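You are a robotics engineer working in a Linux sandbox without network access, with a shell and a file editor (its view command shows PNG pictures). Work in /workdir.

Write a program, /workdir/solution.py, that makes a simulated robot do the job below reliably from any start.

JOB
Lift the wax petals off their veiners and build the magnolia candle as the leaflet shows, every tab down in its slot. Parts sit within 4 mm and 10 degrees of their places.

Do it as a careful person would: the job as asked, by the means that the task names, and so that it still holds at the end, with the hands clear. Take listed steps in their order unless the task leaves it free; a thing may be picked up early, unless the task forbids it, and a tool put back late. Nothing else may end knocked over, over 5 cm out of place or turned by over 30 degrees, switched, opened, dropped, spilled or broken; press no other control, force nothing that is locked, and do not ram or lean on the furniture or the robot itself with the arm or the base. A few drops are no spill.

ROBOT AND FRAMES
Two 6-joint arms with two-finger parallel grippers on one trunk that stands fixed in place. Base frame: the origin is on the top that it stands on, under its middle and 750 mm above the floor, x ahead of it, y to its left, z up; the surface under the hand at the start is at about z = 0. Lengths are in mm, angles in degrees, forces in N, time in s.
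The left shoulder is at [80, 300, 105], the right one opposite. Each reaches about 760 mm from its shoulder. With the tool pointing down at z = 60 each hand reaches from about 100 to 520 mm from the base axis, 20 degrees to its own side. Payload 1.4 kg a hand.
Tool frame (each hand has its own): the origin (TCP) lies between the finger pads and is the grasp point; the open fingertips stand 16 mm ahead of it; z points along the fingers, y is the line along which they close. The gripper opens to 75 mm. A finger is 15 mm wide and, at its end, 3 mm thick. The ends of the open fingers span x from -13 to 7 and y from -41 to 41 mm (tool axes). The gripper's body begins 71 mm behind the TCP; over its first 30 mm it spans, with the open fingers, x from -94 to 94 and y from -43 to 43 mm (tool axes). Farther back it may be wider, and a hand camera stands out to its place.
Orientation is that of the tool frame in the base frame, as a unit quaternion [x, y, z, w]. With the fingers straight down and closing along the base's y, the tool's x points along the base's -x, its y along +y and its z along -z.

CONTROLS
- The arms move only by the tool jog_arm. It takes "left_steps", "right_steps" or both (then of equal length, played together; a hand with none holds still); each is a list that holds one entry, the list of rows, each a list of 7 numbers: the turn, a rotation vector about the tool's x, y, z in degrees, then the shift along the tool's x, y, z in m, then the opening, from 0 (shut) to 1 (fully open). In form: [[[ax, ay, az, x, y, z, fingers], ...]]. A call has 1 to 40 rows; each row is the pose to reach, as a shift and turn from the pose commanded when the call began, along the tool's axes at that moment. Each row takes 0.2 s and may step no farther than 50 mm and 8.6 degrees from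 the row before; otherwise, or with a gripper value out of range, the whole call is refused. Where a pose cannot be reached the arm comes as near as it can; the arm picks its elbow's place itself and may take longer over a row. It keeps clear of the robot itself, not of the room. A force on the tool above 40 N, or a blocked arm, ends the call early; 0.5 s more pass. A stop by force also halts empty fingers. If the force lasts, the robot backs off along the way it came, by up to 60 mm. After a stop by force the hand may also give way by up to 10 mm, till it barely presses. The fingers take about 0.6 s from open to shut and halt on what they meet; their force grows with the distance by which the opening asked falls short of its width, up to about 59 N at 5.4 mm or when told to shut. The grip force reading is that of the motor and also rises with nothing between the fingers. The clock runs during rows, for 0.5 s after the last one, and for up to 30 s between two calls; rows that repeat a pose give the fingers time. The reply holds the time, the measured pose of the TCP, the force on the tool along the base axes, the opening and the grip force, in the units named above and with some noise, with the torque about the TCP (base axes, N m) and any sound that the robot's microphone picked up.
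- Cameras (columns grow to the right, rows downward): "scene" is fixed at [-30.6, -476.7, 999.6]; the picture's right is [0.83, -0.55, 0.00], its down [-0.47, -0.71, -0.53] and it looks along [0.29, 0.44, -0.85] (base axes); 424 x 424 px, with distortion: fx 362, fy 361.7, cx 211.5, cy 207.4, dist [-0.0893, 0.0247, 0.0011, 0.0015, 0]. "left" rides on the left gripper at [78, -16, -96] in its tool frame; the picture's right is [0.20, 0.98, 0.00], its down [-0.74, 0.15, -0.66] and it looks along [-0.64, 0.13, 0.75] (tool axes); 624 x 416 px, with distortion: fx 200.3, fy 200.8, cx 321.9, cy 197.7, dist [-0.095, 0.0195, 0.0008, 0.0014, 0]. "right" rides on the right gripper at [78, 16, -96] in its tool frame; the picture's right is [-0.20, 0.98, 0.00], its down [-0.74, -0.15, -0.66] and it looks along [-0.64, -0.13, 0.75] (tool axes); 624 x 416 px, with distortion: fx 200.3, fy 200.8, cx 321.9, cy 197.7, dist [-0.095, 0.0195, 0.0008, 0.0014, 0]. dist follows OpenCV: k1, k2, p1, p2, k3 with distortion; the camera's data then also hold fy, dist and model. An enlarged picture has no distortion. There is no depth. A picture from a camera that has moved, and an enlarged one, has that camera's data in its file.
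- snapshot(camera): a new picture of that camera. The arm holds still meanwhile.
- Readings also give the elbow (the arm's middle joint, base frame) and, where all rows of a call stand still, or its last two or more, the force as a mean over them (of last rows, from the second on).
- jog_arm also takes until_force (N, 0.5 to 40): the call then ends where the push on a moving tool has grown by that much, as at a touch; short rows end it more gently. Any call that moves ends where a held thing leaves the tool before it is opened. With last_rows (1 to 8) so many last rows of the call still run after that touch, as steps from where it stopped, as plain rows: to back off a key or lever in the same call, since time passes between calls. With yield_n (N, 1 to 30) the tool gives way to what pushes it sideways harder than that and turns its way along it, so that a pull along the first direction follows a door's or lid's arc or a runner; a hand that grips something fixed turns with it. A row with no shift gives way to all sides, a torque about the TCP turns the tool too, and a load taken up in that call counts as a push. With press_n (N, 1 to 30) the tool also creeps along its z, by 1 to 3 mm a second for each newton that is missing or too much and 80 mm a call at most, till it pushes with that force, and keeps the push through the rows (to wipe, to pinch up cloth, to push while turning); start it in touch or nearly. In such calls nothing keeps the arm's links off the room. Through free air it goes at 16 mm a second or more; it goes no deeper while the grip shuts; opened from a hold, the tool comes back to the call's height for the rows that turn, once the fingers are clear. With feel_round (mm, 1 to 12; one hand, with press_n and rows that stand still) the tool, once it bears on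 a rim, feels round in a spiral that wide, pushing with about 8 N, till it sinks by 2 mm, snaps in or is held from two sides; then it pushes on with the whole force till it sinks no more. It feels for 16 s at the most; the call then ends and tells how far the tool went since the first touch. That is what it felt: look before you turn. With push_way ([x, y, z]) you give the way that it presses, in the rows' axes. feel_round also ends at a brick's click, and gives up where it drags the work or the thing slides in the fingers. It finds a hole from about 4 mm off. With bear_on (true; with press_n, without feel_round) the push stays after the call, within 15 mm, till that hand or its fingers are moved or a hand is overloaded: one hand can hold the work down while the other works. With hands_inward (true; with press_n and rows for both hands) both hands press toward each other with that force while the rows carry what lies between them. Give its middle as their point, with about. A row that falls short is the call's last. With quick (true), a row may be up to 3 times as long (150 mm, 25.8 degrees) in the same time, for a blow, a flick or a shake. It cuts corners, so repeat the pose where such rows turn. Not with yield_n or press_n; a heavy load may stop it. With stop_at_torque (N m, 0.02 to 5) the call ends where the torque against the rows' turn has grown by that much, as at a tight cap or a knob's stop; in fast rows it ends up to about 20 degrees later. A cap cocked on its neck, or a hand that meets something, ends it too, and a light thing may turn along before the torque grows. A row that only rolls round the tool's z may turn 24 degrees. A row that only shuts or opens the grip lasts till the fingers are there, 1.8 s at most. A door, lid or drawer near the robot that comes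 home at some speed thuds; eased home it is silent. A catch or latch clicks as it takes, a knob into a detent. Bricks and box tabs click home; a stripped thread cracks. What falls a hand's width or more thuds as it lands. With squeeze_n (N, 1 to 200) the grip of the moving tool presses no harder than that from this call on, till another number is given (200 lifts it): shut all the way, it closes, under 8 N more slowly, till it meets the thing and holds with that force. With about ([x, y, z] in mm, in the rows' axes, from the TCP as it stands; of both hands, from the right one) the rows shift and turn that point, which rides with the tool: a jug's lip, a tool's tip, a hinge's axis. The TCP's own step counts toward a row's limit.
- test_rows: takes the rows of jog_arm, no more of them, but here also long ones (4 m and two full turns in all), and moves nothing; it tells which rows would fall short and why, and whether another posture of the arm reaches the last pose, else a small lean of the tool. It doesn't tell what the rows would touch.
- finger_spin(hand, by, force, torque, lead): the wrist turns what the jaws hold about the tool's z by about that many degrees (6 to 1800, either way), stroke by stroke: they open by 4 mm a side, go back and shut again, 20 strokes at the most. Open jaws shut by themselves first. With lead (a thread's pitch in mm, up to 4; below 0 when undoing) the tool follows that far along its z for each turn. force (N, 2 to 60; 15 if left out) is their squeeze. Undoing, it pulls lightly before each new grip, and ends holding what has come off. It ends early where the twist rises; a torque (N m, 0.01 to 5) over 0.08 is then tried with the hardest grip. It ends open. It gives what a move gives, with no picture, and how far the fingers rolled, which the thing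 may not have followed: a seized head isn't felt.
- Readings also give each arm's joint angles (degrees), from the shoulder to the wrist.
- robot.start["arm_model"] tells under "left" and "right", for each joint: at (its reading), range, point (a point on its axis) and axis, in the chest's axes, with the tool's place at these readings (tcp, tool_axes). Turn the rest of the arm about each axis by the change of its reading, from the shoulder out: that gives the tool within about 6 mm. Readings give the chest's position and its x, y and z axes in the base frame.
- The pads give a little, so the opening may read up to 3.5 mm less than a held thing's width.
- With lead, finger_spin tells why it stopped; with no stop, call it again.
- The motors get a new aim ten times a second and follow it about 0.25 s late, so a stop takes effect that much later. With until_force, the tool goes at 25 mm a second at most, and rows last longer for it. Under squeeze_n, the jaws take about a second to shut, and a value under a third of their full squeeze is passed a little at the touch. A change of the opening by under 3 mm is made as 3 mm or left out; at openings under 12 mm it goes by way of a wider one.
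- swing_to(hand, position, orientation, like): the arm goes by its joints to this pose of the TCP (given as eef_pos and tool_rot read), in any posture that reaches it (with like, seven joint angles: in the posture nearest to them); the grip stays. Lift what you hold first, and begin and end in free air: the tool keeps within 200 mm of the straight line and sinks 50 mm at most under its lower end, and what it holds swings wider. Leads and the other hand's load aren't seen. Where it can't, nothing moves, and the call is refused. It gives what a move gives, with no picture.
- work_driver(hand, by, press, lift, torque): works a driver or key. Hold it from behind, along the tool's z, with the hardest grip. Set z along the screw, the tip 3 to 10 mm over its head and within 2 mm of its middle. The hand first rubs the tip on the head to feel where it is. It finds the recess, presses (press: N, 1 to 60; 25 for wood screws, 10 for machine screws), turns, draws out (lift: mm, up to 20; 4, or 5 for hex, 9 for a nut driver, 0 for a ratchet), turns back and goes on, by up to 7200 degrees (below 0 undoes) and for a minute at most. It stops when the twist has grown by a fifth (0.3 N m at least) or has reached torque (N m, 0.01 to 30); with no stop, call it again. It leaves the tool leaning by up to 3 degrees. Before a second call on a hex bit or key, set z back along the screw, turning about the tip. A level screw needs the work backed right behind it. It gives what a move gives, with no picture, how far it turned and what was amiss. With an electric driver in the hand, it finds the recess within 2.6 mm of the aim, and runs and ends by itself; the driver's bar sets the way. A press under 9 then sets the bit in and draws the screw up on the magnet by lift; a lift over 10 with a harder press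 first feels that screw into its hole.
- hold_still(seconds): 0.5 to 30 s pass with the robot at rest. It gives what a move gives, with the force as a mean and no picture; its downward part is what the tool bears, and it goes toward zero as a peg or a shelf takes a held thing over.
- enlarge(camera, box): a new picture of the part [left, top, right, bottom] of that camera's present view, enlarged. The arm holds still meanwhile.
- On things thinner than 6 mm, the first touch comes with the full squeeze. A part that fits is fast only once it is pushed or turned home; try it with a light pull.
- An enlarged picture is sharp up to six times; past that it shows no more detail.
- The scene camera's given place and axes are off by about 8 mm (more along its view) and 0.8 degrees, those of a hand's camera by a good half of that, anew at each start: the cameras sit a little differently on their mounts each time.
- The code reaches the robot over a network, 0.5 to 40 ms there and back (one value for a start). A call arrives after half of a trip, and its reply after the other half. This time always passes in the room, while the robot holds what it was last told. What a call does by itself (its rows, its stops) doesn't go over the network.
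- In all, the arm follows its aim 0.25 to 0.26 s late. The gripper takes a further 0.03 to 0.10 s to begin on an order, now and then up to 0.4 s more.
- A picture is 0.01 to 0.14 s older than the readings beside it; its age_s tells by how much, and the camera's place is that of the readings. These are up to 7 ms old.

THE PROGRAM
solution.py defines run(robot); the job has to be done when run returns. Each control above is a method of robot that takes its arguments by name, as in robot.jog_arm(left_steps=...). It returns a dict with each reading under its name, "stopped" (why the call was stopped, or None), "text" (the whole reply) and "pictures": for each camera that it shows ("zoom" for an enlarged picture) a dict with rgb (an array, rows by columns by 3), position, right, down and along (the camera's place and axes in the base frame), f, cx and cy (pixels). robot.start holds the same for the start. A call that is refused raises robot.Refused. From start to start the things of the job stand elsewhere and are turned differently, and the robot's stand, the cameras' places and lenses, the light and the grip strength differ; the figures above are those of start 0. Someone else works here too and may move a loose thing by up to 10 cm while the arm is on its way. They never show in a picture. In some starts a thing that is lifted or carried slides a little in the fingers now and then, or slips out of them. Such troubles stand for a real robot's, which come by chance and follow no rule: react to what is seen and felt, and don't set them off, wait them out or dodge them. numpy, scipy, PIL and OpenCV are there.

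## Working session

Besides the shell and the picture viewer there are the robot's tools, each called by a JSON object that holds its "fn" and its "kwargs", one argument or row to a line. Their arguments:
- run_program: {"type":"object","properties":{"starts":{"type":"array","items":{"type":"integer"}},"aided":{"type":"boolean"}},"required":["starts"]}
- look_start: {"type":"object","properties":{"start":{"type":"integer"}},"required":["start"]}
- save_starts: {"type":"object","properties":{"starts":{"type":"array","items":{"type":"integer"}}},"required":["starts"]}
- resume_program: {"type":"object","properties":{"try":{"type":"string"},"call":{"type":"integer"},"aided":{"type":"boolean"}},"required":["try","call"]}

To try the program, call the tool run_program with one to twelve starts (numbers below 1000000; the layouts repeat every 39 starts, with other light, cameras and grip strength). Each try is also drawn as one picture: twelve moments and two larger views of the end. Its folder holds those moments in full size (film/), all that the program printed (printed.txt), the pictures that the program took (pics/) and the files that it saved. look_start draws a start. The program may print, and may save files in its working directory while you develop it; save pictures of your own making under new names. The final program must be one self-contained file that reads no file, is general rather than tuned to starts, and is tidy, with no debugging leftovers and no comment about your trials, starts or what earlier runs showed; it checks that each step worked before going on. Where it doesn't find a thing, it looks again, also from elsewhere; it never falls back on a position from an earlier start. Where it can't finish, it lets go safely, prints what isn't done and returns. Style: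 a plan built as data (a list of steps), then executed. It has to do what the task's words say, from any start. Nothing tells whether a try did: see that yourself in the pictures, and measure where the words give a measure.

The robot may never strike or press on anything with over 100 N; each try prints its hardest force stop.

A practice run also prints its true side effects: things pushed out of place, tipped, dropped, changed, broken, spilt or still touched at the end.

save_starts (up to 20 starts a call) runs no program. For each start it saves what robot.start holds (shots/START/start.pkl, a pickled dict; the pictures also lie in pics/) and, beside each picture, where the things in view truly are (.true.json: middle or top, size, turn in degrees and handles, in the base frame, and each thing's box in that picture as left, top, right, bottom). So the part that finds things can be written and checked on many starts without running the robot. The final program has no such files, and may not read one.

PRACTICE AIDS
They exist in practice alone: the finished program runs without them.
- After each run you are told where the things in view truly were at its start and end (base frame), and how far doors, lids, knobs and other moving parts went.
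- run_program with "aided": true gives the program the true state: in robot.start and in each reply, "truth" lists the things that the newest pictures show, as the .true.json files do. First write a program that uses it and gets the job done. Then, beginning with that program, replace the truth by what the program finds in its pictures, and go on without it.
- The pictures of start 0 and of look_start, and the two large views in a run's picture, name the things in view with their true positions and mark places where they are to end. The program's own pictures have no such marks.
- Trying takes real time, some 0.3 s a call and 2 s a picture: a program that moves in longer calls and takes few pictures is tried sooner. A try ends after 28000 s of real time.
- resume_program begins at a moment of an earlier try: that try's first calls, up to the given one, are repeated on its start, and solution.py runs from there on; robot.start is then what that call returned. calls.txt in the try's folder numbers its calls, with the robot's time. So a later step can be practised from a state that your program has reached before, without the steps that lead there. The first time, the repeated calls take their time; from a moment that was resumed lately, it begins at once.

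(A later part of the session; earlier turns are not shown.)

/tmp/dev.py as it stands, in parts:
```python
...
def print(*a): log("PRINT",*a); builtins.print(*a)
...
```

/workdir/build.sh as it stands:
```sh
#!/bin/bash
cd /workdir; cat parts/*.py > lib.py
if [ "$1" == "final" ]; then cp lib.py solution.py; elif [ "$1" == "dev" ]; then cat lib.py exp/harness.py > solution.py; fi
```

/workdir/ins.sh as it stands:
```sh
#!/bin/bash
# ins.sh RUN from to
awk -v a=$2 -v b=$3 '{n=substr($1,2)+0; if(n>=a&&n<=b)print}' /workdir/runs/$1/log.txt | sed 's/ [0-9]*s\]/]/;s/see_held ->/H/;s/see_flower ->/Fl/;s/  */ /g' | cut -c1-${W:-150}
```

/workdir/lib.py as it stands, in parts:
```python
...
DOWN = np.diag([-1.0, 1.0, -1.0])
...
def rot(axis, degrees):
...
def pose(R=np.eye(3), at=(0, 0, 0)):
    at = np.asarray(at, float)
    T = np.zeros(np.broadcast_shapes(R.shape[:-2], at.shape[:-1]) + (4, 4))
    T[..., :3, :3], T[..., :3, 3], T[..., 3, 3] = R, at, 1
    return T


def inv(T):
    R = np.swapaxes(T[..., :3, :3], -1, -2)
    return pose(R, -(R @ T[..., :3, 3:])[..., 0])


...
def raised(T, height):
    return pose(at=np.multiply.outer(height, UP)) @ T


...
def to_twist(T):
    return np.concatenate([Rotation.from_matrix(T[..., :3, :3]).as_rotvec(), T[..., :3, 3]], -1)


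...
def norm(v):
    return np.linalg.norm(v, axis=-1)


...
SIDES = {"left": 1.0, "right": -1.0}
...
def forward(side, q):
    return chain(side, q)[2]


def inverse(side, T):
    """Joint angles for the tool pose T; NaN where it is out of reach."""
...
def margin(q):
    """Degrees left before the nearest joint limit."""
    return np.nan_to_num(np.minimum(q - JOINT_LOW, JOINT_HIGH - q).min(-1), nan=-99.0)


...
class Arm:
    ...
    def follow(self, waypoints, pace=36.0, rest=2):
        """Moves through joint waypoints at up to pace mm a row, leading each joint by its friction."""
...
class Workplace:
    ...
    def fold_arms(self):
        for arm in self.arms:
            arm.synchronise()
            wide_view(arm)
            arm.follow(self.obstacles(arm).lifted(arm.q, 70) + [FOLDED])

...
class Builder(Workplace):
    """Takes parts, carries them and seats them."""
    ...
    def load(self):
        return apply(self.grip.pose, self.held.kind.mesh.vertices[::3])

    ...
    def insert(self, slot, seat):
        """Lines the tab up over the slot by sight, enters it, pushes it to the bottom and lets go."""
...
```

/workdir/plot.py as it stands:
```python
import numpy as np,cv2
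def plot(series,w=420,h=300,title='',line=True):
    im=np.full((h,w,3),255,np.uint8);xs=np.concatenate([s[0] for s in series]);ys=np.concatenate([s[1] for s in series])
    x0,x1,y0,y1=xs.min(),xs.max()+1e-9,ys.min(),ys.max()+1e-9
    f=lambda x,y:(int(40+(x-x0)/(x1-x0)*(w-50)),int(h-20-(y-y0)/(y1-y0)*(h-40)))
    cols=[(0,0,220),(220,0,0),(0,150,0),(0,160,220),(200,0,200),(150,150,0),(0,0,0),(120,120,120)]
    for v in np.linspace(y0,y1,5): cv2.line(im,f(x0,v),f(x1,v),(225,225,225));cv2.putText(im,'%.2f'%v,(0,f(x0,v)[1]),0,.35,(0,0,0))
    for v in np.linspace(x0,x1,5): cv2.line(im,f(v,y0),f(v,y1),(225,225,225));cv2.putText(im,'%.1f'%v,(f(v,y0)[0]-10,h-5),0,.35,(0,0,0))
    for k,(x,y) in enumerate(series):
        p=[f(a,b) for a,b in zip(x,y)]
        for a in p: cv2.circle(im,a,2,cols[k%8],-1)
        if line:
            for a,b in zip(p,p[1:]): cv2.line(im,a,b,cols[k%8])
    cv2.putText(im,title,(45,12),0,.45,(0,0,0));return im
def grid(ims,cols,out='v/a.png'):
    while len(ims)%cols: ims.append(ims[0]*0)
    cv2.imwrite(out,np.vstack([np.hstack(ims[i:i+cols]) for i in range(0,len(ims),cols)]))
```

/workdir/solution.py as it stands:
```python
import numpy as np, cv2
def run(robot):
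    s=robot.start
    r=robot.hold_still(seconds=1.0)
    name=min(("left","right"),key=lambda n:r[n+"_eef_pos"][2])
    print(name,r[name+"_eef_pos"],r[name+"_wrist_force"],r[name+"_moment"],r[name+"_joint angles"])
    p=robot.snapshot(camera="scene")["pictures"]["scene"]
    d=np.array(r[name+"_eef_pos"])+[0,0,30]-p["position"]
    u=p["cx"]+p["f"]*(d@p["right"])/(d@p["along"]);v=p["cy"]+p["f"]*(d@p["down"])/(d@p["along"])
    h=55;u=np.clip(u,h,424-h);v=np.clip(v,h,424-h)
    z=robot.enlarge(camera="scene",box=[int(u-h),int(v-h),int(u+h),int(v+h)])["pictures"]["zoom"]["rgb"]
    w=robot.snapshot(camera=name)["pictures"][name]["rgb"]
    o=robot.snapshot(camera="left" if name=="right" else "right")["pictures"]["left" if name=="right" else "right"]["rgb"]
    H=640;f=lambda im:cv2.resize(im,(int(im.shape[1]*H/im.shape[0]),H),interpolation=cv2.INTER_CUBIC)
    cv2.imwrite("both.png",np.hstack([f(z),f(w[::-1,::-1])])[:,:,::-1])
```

View /workdir/v/a.png

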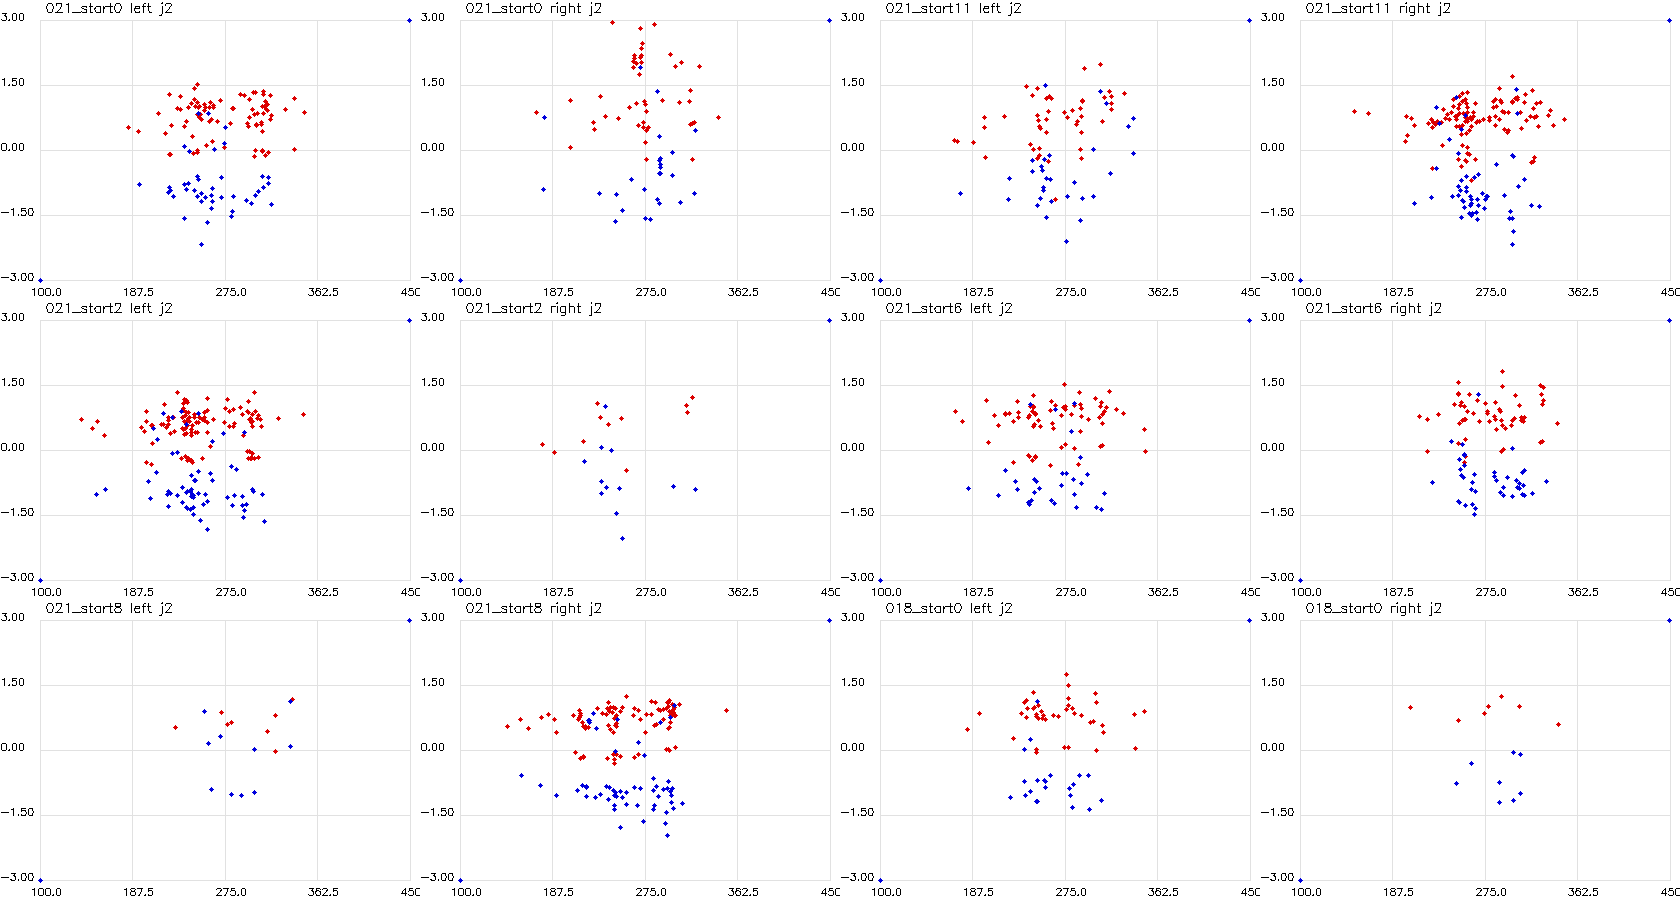

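View /workdir/v/b.png

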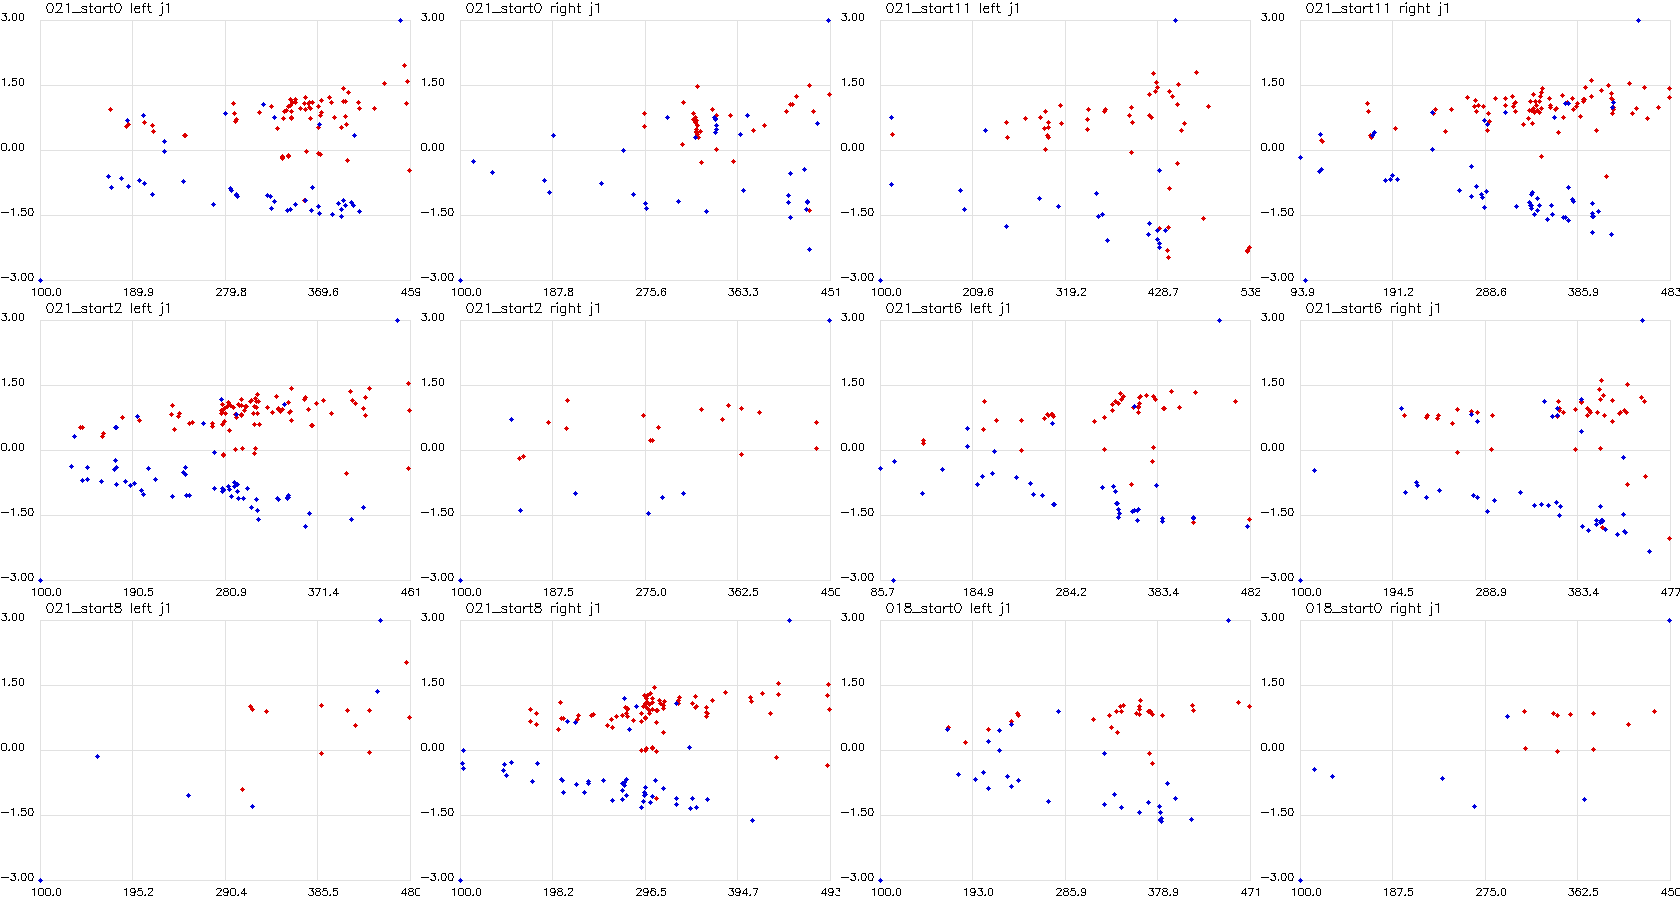

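```bash
cd /workdir/exp && cat > q5.py <<'E'
import sys,pickle;sys.path.insert(0,'/workdir')
from lib import *
from plot import plot,grid as G
D=pickle.load(open('lag.pkl','rb'))
ims=[]
for run,arm in [('021_start0','right'),('021_start11','left'),('021_start11','right'),('021_start10','left'),('021_start7','right'),('021_start6','right')]:
  d=[x for x in D if x[0]==run and x[1]==arm];s=SIDES[arm]
  sw=[int(l.split()[0]) for l in open('/workdir/runs/%s/calls.txt'%run) if 'swing' in l];print(run,sw)
  for j in (0,1,2):
    ser=[]
    for sg in (1,-1):
        e=[x for x in d if x[5][j]*sg>0.45 and abs(x[4][j])<3.2]
        ser.append((np.array([x[2] for x in e]+[0,0]),np.array([x[4][j] for x in e]+[-3,3])))
    ims.append(plot(ser,w=620,h=250,title='%s %s j%d'%(run,arm,j),line=False))
G(ims,3,'/workdir/v/a.png')
E
python3 q5.py; grep -h -E "STOPPED|TEXT" ../runs/021_*/log.txt | cut -c1-220 | head -20
```

```text
021_start0 [1, 4, 422]
021_start11 [1, 4, 277, 315, 333, 504, 571, 596, 648]
021_start11 [1, 4, 277, 315, 333, 504, 571, 596, 648]
021_start10 [1, 4, 163]
021_start7 [1, 4]
021_start6 [1, 4]
[421 656s]  STOPPED jog_arm stopped in row 8 (left hand): the held thing left the tool; the commanded pose is now the measured one
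[162 283s]  TEXT left hand out of reach, approached as far as the arm can: row 4 (row 4: the arm would meet the robot's body; short by 4.0 mm and 0.0 degrees)
[276 444s]  TEXT right hand out of reach, approached as far as the arm can: row 12 (row 12: the arm would meet the robot's body; short by 24.0 mm and 1.0 degrees)
[314 526s]  TEXT right hand out of reach, approached as far as the arm can: row 2 (row 2: the arm would meet the robot's body; short by 5.0 mm and 2.0 degrees)
[332 556s]  STOPPED jog_arm stopped in row 8 (right hand): the held thing left the tool; the commanded pose is now the measured one
[503 835s]   STOPPED jog_arm stopped in row 9 (right hand): the held thing left the tool; the commanded pose is now the measured one
[570 942s]  TEXT right hand out of reach, approached as far as the arm can: row 3 (row 3: the arm would meet the robot's body; short by 5.0 mm and 0.0 degrees)
[595 1002s]  TEXT right hand out of reach, approached as far as the arm can: row 3 (row 3: the arm would meet the robot's body; short by 5.0 mm and 0.0 degrees)
[647 1104s]  TEXT right hand out of reach, approached as far as the arm can: row 3 (row 3: the arm would meet the robot's body; short by 8.0 mm and 0.0 degrees)
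[158 266s]   STOPPED jog_arm stopped in row 7 (left hand): the held thing left the tool; the commanded pose is now the measured one
[397 626s]  TEXT left hand out of reach, approached as far as the arm can: row 6 (row 6: the arm would meet the robot's body; short by 8.0 mm and 0.0 degrees)
[444 702s]  STOPPED jog_arm stopped in row 18 (left hand): the held thing left the tool; the commanded pose is now the measured one
```

View /workdir/v/a.png

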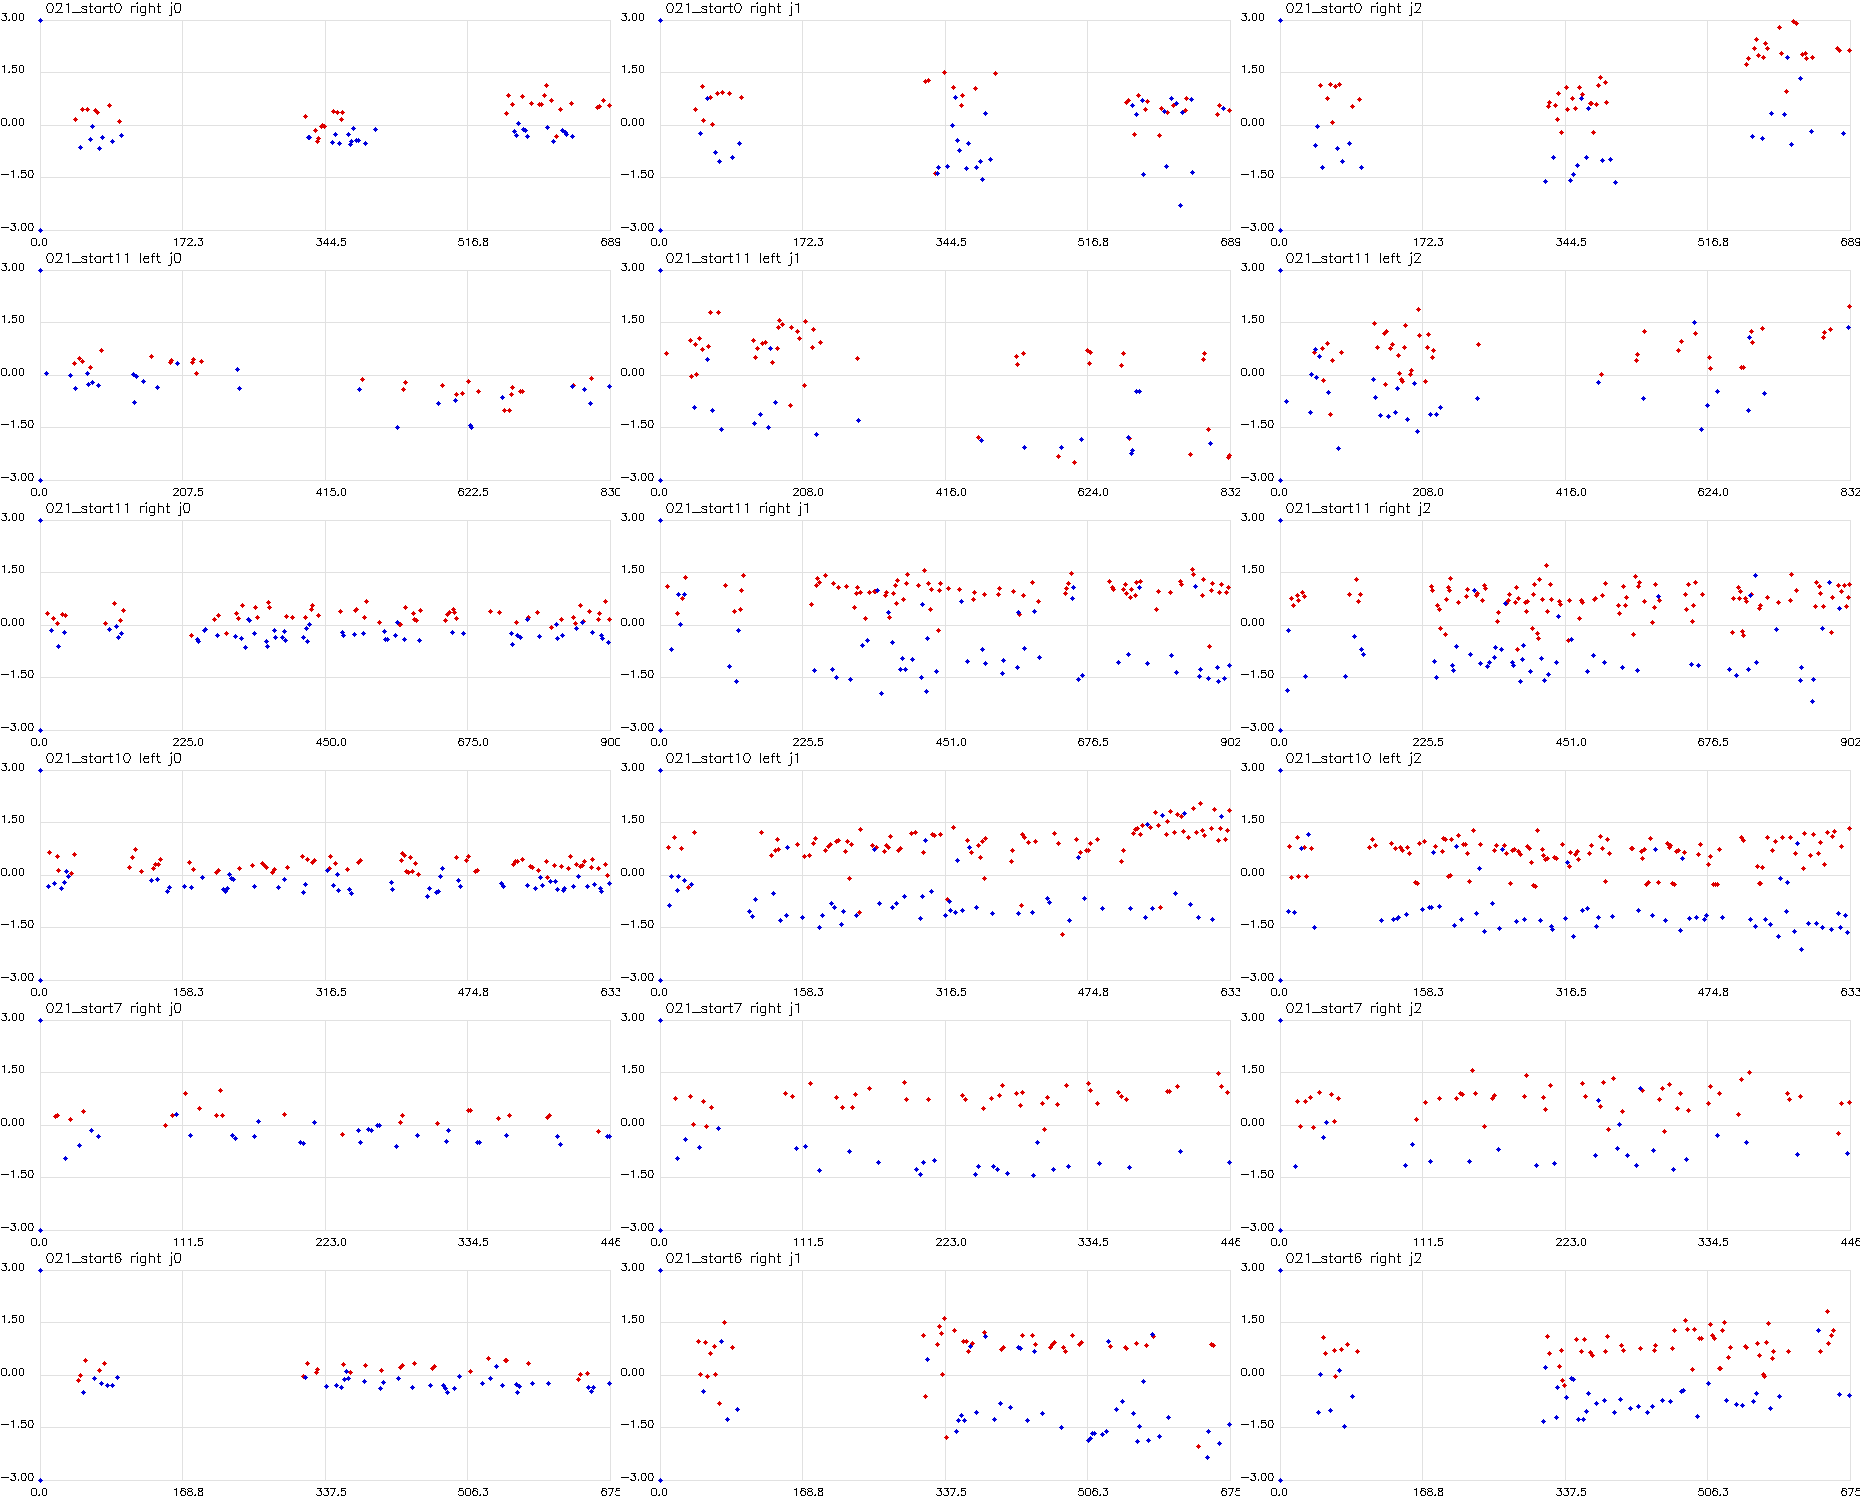

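```bash
cd /workdir && grep -l "robot's body" runs/021_*/log.txt; for x in "10 150 170" "11 268 280" "11 305 318" "11 562 573" "11 590 598" "2 390 400"; do set -- $x; echo == $x; W=170 ./ins.sh 021_start$1 $2 $3 | grep -v -E "Fl |settle" | tail -7; done
```

```text
runs/021_start10/log.txt
runs/021_start11/log.txt
runs/021_start2/log.txt
== 10 150 170
[161] measure -> 0.94 [149.82 263.99 12.42] yaw -65 tilt 39.6 roll -0.4 low 0.56
[162] TEXT left hand out of reach, approached as far as the arm can: row 4 (row 4: the arm would meet the robot's body; short by 4.0 mm and 0.0 degrees)
[163] PRINT seat white petal 2 of 5: the left arm stopped short: None
[163] back_off 65.70
[164] fetch white petal cpu 25 pics 75
[168] inspect -> left white petal True 0.90 [149.4 263.32 12.8 ] yaw -65 tilt 39.7 roll -0.4 low 0.83 true [164.0, 235.0, 2.0] yaw -65.0 tilt 39
[168] choose -> white petal None [ 97.65 563.39 14.6 ] left A phi 32 side 0 at [36.06 0. 21.75] left 4.3
== 11 268 280
[275] check_seated -> white 4 0.85 [-0.02 0.87 0.85] ok true [385.0, -91.0, 39.0] yaw -36.0 tilt 4
[275] fetch white petal cpu 36 pics 116
[275] choose -> white petal None [109.01 37.01 13.44] right B phi 48 side 0 at [36.8 -0. 22.36] left 1.1
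[276] TEXT right hand out of reach, approached as far as the arm can: row 12 (row 12: the arm would meet the robot's body; short by 24.0 mm and 1.0 degrees)
[277] PRINT seat white petal 5 of 5: the right arm stopped short: None
[277] back_off 66.00
[278] fetch white petal cpu 39 pics 116
== 11 305 318
[308] choose -> white petal None [ 174.59 -246.03 11.87] right A phi 8 side 0 at [33.4 0. 20.56] left 1.1
[311] measure -> 0.92 [ 176.57 -248.11 13.41] yaw 120 tilt 39.6 roll 0.5 low 1.59
[313] measure -> 0.93 [ 176.69 -248.08 13.34] yaw 120 tilt 39.6 roll 0.5 low 1.53
[314] TEXT right hand out of reach, approached as far as the arm can: row 2 (row 2: the arm would meet the robot's body; short by 5.0 mm and 2.0 degrees)
[315] PRINT seat white petal 5 of 5: the right arm stopped short: None
[315] back_off 65.90
[316] fetch white petal cpu 47 pics 126
== 11 562 573
[565] choose -> pink petal None [ 204.65 -145.04 12.18] right A phi 88 side 0 at [ 1.1 0. -7.48] TAB left 6.4
[567] measure -> 0.82 [ 202.91 -144.37 7.41] yaw 41 tilt 59.8 roll 0.2 low -0.46
[569] measure -> 0.80 [ 202.7 -144.36 7.2 ] yaw 41 tilt 59.8 roll 0.3 low -0.68
[570] TEXT right hand out of reach, approached as far as the arm can: row 3 (row 3: the arm would meet the robot's body; short by 5.0 mm and 0.0 degrees)
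[571] PRINT seat pink petal 3 of 5: the right arm stopped short: None
[571] back_off 20.20
[572] fetch pink petal cpu 96 pics 209
== 11 590 598
[590] choose -> pink petal None [ 204.67 -145.08 11.58] right A phi 88 side 0 at [ 1.1 0. -7.48] TAB left 6.4
[592] measure -> 0.93 [ 203.13 -144.59 7.31] yaw 41 tilt 59.8 roll 0.3 low -0.57
[594] measure -> 0.83 [ 202.67 -144.19 7.06] yaw 41 tilt 59.8 roll 0.2 low -0.82
[595] TEXT right hand out of reach, approached as far as the arm can: row 3 (row 3: the arm would meet the robot's body; short by 5.0 mm and 0.0 degrees)
[596] PRINT seat pink petal 3 of 5: the right arm stopped short: None
[596] back_off 17.90
[597] fetch pink petal cpu 106 pics 216
== 2 390 400
[392] inspect -> left pink petal True 0.86 [295.07 250.35 9.84] yaw 172 tilt 59.7 roll 0.3 low 1.94 true [267.0, 252.0, 2.0] yaw 172.0 tilt 59
[395] inspect -> left pink petal True 0.82 [490.57 49.52 10.74] yaw 157 tilt 58.8 roll 1.0 low 2.64 true [464.0, 59.0, 2.0] yaw 157.0 tilt 59
[395] choose -> pink petal None [295.07 250.35 9.84] left B phi 34 side 0 at [24. -0. 31.64] left 10.2
[397] TEXT left hand out of reach, approached as far as the arm can: row 6 (row 6: the arm would meet the robot's body; short by 8.0 mm and 0.0 degrees)
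[398] PRINT seat pink petal 1 of 5: the left arm stopped short: None
[398] back_off 48.00
[399] fetch pink petal cpu 58 pics 155
```

```bash
cd /workdir && cat exp/mock.py; grep -h PRINT runs/021_*/log.txt | sed 's/.*PRINT[^:]*: //' | sort | uniq -c | sort -rn
```

```text
import pickle,json,glob,os,sys,time,numpy as np,cv2
from scipy.spatial.transform import Rotation
sys.path.insert(0,'/workdir')
import lib as L
from lib import *
COL={'white petal':(191,170,163),'pink petal':(179,125,136),'heart':(152,120,46)}
class Mock:
    class Refused(Exception): pass
    def __init__(s,n,trouble=''):
        r=s.r=np.random.default_rng(n);s.trouble=trouble;s.start=pickle.load(open('/workdir/shots/%d/start.pkl'%(n%20),'rb'))
        A={h:Arm(s,h) for h in SIDES};s.q={h:a.q for h,a in A.items()};s.cmd=dict(s.q);s.A=A
        s.off={h:r.normal(0,1.5,6) for h in A};s.mount={h:a.nominal_mount@from_twist(r.normal(0,1,6)*np.r_[[.005]*3,2,2,4]) for h,a in A.items()}
        s.t=0;s.w={h:75. for h in A};s.calls=0;s.pics=0;s.cpu=0;s.held=None;s.lens={h:dict(s.start['pictures'][h]) for h in A}
        B=np.array([r.choice([285,335]),r.choice([-155,-55,45,145,245]),0]);s.base=pose(at=B);s.parts=[];s.boxes=[];used=[]
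        def spot(lo,hi):
            while 1:
                p=np.array([r.uniform(170,B[0]+130),B[1]+r.uniform(lo,hi),0])
                if norm(p-B)>115 and abs(p[1])<520 and all(norm(p-u)>85 for u in used) and norm(p[:2]-[60,300*np.sign(p[1])])>150: used.append(p);return p
        for k,lo,hi in [(WHITE,-100,440)]*5+[(PINK,-440,100)]*5+[(HEART,-400,-100)]:
            s.parts.append([k,resting(k,rot('z',r.uniform(0,360))@rot('y',k.rest_tilts['o' in trouble and r.random()<.4]),spot(lo,hi))])
        for i in range(4): s.boxes.append(pose(at=spot(-440,440)))
        s.box=Mesh([box_rings([(-25,25,-18,18,0),(-25,25,-18,18,25)])])
        for h in A: s.start['pictures'][h]=s.render(h,s.lens[h])
    def tool(s,h): return forward(SIDES[h],s.q[h]+s.off[h])
    def render(s,h,lens):
        t0=time.process_time();s.pics+=1
        P=Picture(s.A[h],dict(lens,rgb=np.zeros((416,624,3),np.uint8)));view=inv(s.tool(h)@s.mount[h]);im=np.zeros((832,1248,3),np.uint8)+np.uint8([85,100,85])
        def poly(X,c):
            l=apply(view,X)
            if l[:,2].min()>10: cv2.fillPoly(im,[np.round((P.pixels(l)*2+.5)*16).astype(np.int32)],c,8,4)
        circ=lambda r,z:apply(s.base,rot('z',np.arange(0,360,5))[:,:,0]*r+z*UP)
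        for z in np.arange(0,14.1,2): poly(circ(62-.9*(z==14),z),(50,62,52))
        for z in np.arange(14,28.1,2): poly(circ(40.12-.5*(z==28),z),(110,125,84))
        mouth=np.array([[1,1,0],[1,-1,0],[-1,-1,0],[-1,1,0]])*SLOT_HALF_SIZE-CHAMFER*UP
        for S in OUTER_SLOTS: poly(apply(s.base@S,mouth),(25,30,20))
        for z in np.arange(28,36.1,2): poly(circ(24,z),(110,125,84))
        for S in INNER_SLOTS: poly(apply(s.base@S,mouth),(25,30,20))
        poly(circ(6.3,36),(25,30,20))
        tris=[]
        for mesh,T,c in [(k.crown if norm(T[:3,3]-s.base[:3,3]-30*UP)<36 and T[2,3]<37 else k.mesh,T,COL[k.name]) for k,T in s.parts]+[(s.box,T,(125,120,112)) for T in s.boxes]+[(finger_mesh(s.w[h]),s.tool(h),(45,45,45))]:
            f=mesh.facing(inv(view@T)[:3,3]);l=apply(view@T,mesh.vertices)[mesh.faces[f]];sh=.85+.15*(unit(mesh.normals[f])@T[2,:3])
            uv=P.pixels(l);ok=(l[...,2].min(1)>10)&(uv.max(1)>0).all(1)&(uv.min(1)<P.size).all(1)
            tris+=list(zip(l[ok,:,2].mean(1),np.round((uv[ok]*2+.5)*16).astype(np.int32),(sh[ok,None]*c).tolist()))
        for d,u,c in sorted(tris,key=lambda e:-e[0]): cv2.fillConvexPoly(im,u,c,8,4)
        im=cv2.GaussianBlur(cv2.resize(im,(624,416),interpolation=cv2.INTER_AREA),(0,0),.7);s.cpu+=time.process_time()-t0
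        return dict(lens,rgb=im)
    def reply(s,stopped=None,**k):
        r=dict(stopped=stopped,text='',time_s=s.t,**k);s.calls+=1;s.t+=.5
        for h,q in s.q.items():
            d=SIDES[h];r[h+'_joint angles']=[-d*q[0],q[1],0,q[2],q[3],90+d*q[4],-d*q[5]];r[h+'_eef_pos']=forward(d,q)[:3,3];r[h+'_gripper_width']=s.w[h];r[h+'_wrist_force']=np.zeros(3)
        return r
    def swing_to(s,hand,**k): s.cmd[hand]=s.q[hand];return s.reply()
    def hold_still(s,seconds): s.t+=seconds;return s.reply()
    def release(s,why):
        h,p,G=s.held;s.held=None;k,T=p
        for i in range(len(SLOTS[k])):
            S=s.base@seat_of(k,i)
            if norm(apply(T,k.foot)-apply(S,k.foot))<5: print('  mock: seated',k.name,i,np.round(apply(T,k.foot)-apply(S,k.foot),2));p[1]=s.base@standing(k,i);return
        print('  mock:',why,k.name,'from %.1f'%apply(T,k.mesh.vertices)[:,2].min());m=apply(T,k.middle)
        if norm(m[:2]-s.base[:2,3])<115: m[:2]=s.base[:2,3]+unit(m[:2]-s.base[:2,3])*115
        t=np.degrees(np.arctan2(-T[2,0],T[2,2]));yaw=np.degrees(np.arctan2(-T[0,1],T[1,1]));over=not(-35<t<125)
        if k is HEART: over=T[2,2]<.95;yaw=np.degrees(np.arctan2(T[1,2],T[0,2]))
        print('       tilt %.0f'%t);p[1]=resting(k,rot('z',yaw)@rot('y',k.rest_tilts[int(over)]),m)
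    def jog_arm(s,**k):
        for h in s.q:
            if h+'_steps' in k:
                d=SIDES[h];T=forward(d,s.cmd[h]);rows=np.array(k[h+'_steps'][0]);s.t+=.2*len(rows)
                P=T@from_twist(np.c_[np.radians(rows[:,:3]),rows[:,3:6]*1000]);A=np.r_[[T],P];tw=to_twist(inv(A[:-1])@A[1:])
                assert norm(tw[:,3:]).max()<50 and np.degrees(norm(tw[:,:3])).max()<8.6
                Q=inverse(d,P);assert margin(Q).min()>-1.5,Q[margin(Q).argmin()];noise=s.r.normal(0,.08,6)
                for q,o in zip(Q,rows[:,6]*75):
                    b=abs(s.A[h].band(q,np.ones(6))+noise);s.q[h]=np.clip(s.q[h],q-b,q+b);s.cmd[h]=q;T=s.tool(h)
                    if s.held and s.held[0]==h:
                        s.held[1][1]=T@s.held[2]
                        if o>0: s.release('released')
                        elif 's' in s.trouble and s.r.random()<.003: s.release('SLIP');s.w[h]=0;return s.reply('left the tool')
                        else: continue
                    s.w[h]=o
                    if o==0:
                        for p in s.parts:
                            v=apply(inv(T)@p[1],np.r_[p[0].skin,np.linspace(p[0].tab[1],p[0].tab[-1],12).reshape(-1,3)]);v=v[(v[:,2]<15.2)&(v[:,2]>-20)&(v[:,0]<6.7)&(v[:,0]>-5-.9*(15-v[:,2]))&(abs(v[:,1])<35)]
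                            if len(v)>1 and abs(v[:,1].max()+v[:,1].min())<14:
                                s.w[h]=np.ptp(v[:,1])-1;c=(v[:,1].max()+v[:,1].min())/2;s.held=(h,p,pose(at=[0,-c,0])@inv(T)@p[1]);p[1]=T@s.held[2];print('  mock: took',p[0].name,'%.1f off %.1f tip %.1f'%(s.w[h],c,apply(T,finger_points(s.w[h]))[:,2].min()));break
                    if 'm' in s.trouble and not s.held and s.r.random()<.01:
                        p=min(s.parts,key=lambda p:norm(p[1][:3,3]-T[:3,3]))
                        if 60<norm(p[1][:3,3]-T[:3,3])<130 and norm(p[1][:2,3]-s.base[:2,3])>60:
                            N=pose(at=rot('z',s.r.uniform(0,360))[:,0]*s.r.uniform(20,100))@p[1];m=apply(N,p[0].middle)
                            if all(norm(m-apply(o[1],o[0].middle))>70 for o in s.parts if o is not p) and all(norm(m-b[:3,3])>70 for b in s.boxes) and norm(m-s.base[:3,3])>110: p[1]=N;print('  mock: MOVED',p[0].name)
        return s.reply()
    def snapshot(s,camera): s.calls+=1;return dict(pictures={camera:s.render(camera,s.lens[camera])})
    def enlarge(s,camera,box):
        l=s.lens[camera];assert 0<=box[0]<box[2]<=624 and 0<=box[1]<box[3]<=416,box
        P=Picture(s.A[camera],l);c=cv2.undistortPoints(((np.reshape(box,(2,1,2))-P.centre)/P.focal),np.eye(3),P.distortion)[:,0];f=624/(c[1,0]-c[0,0]);m=c.mean(0)
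        s.calls+=1;return dict(pictures={'zoom':s.render(camera,dict(f=f,cx=312-f*m[0],cy=208-f*m[1]))})
if __name__=='__main__':
    SRC=open('/workdir/solution.py').read()
    for n in map(int,sys.argv[2:]):
        os.system('rm -rf /tmp/mock/%d; mkdir -p /tmp/mock/%d'%(n,n));os.chdir('/tmp/mock/%d'%n);G={'__name__':'lib'};exec(compile(SRC,'/workdir/solution.py','exec'),G);m=Mock(n,sys.argv[1]);t0=time.process_time();G['run'](m);print(n,'sim %.0f calls %d pics %d cpu %.0f'%(m.t,m.calls,m.pics,time.process_time()-t0-m.cpu),m.base[:2,3])
     37 something is in the left hand's way
     29 something is in the right hand's way
      5 the right arm stopped short: None
      5 the pink petal isn't where it was
      2 there is no free way for the left arm
      2 the left arm stopped short: None
      2 seat pink petal 4 of 5; seat pink petal 5 of 5; check the whole flower
      1 the right arm stopped short: stopped in row 9 (right hand): the held thing left the tool; the commanded pose is now the measured one
      1 the right arm stopped short: stopped in row 8 (right hand): the held thing left the tool; the commanded pose is now the measured one
      1 the left arm stopped short: stopped in row 8 (left hand): the held thing left the tool; the commanded pose is now the measured one
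      1 the left arm stopped short: stopped in row 7 (left hand): the held thing left the tool; the commanded pose is now the measured one
      1 the left arm stopped short: stopped in row 18 (left hand): the held thing left the tool; the commanded pose is now the measured one
      1 seat white petal 5 of 5; check the white petals; seat heart 1 of 1; seat pink petal 1 of 5; seat pink petal 2 of 5; seat pink petal 3 of 5; seat pink petal 4 of 5; seat pink petal 5 of 5; check the whole flower
      1 seat white petal 4 of 5; seat white petal 5 of 5; check the white petals; seat heart 1 of 1; seat pink petal 1 of 5; seat pink petal 2 of 5; seat pink petal 3 of 5; seat pink petal 4 of 5; seat pink petal 5 of 5; check the whole flower
      1 seat pink petal 5 of 5; check the whole flower
      1 [711 1135s] PRINT The magnolia candle is built.
      1 [704 1126s] PRINT The magnolia candle is built.
      1 [562 873s] PRINT The magnolia candle is built.
```

```bash
cd /workdir && ./build.sh && cat lib.py > solution.py && cat >> solution.py <<'E'
def run(robot):
    import pickle,re
    b=Builder(robot);b.fold_arms();arm=b.arms[0];r=np.random.default_rng(0);out=[]
    arm.follow([np.array([-20,0,80,70,0,0.])])
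    while len(out)<1200:
        p=np.array([r.uniform(70,300),r.uniform(-150,520),r.uniform(15,130)])
        if min(norm(p[:2]-[60,300])-20,norm(p[:2]))>r.uniform(150,260): continue
        T=pose(rot('z',r.uniform(0,360))@rot('y',r.uniform(0,45))@DOWN@rot('z',r.uniform(0,360)),p)
        q=inverse(1,T);hi=inverse(1,raised(T,100))
        if margin(q)<3 or margin(hi)<3 or abs(q[0])>125: continue
        mid=np.r_[hi[0],0,80,70,0,hi[5]/2]
        Q=np.r_[np.linspace(arm.command,mid,7)[1:],np.linspace(mid,hi,11)[1:],np.linspace(hi,q,13)[1:]]
        tw=to_twist(inv(forward(1,arm.command))@forward(1,Q));o=r.choice([.3,.7,.9])
        try: t=robot.test_rows(left_steps=[np.c_[np.degrees(tw[:,:3]),tw[:,3:]/1000,np.full(len(Q),o)].tolist()])['text']
        except robot.Refused as e: t='REF'+str(e)
        out.append((Q,o,t))
    pickle.dump(out,open('body.pkl','wb'))
    for x in out[:6]: print(x[2][:500])
E
```

```text
(no output)
```

{"fn": "run_program", "kwargs": {
  "starts": [0]
}}

```text
start 0: the program ran to its end; ended at 30 s after 1207 calls; force stops 0; side effects: none; picture: runs/028_start0/film.png
truly, at the start (base frame, mm): large white petal middle [193.0, 114.0, 2.0], turned 24.0 degrees; large white petal middle [171.0, 290.0, 5.0], turned 96.0 degrees; large white petal middle [296.0, 485.0, 2.0], turned -126.0 degrees; large white petal middle [479.0, 293.0, 2.0], turned 84.0 degrees; large white petal middle [463.0, 111.0, 2.0], turned 150.0 degrees; small pink petal middle [456.0, -45.0, 2.0], turned -165.0 degrees; small pink petal middle [242.0, 24.0, 2.0], turned 12.0 degrees; small pink petal middle [253.0, -343.0, 2.0], turned 84.0 degrees; small pink petal middle [338.0, -51.0, 2.0], turned 81.0 degrees; small pink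 petal middle [153.0, -120.0, 2.0], turned 80.0 degrees; yellow candle heart middle [501.0, -409.0, 26.0], turned 30.0 degrees; peg block middle [395.0, -325.0, 8.0], turned -90.0 degrees; large casting veiner middle [399.0, 330.0, 19.0], turned 0.0 degrees; large casting veiner middle [399.0, 245.0, 19.0], turned 0.0 degrees; small casting veiner middle [392.0, -240.0, 22.0], turned 0.0 degrees; small casting veiner middle [267.0, -295.0, 22.0], turned 0.0 degrees
truly, at the end (base frame, mm): large white petal middle [193.0, 114.0, 2.0], turned 24.0 degrees; large white petal middle [171.0, 290.0, 5.0], turned 96.0 degrees; large white petal middle [296.0, 485.0, 2.0], turned -126.0 degrees; large white petal middle [479.0, 293.0, 2.0], turned 84.0 degrees; large white petal middle [463.0, 111.0, 2.0], turned 150.0 degrees; small pink petal middle [456.0, -45.0, 2.0], turned -165.0 degrees; small pink petal middle [242.0, 24.0, 2.0], turned 12.0 degrees; small pink petal middle [253.0, -343.0, 2.0], turned 84.0 degrees; small pink petal middle [338.0, -51.0, 2.0], turned 81.0 degrees; small pink petal middle [153.0, -120.0, 2.0], turned 80.0 degrees; yellow candle heart middle [501.0, -409.0, 26.0], turned 30.0 degrees; small casting veiner middle [267.0, -295.0, 22.0], turned 0.0 degrees; large casting veiner middle [399.0, 245.0, 19.0], turned 0.0 degrees; small casting veiner middle [267.0, -210.0, 22.0], turned 0.0 degrees; large casting veiner middle [274.0, 215.0, 19.0], turned 0.0 degrees; flower base middle [335.0, 45.0, 18.0], turned -90.0 degrees
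every row is in reach
every row is in reach
every row is in reach
left hand would fall short: row 18, 19, 20, 21, 22, 23, 24, 25, 26, 27, 28 (row 18: the arm would meet the robot's body; short by 6.0 mm and 0.0 degrees; no clear posture reaches the last pose from here; it does with the tool turned by [25.0, 14.0, 9.0] degrees about the base axes)
every row is in reach
every row is in reach
```

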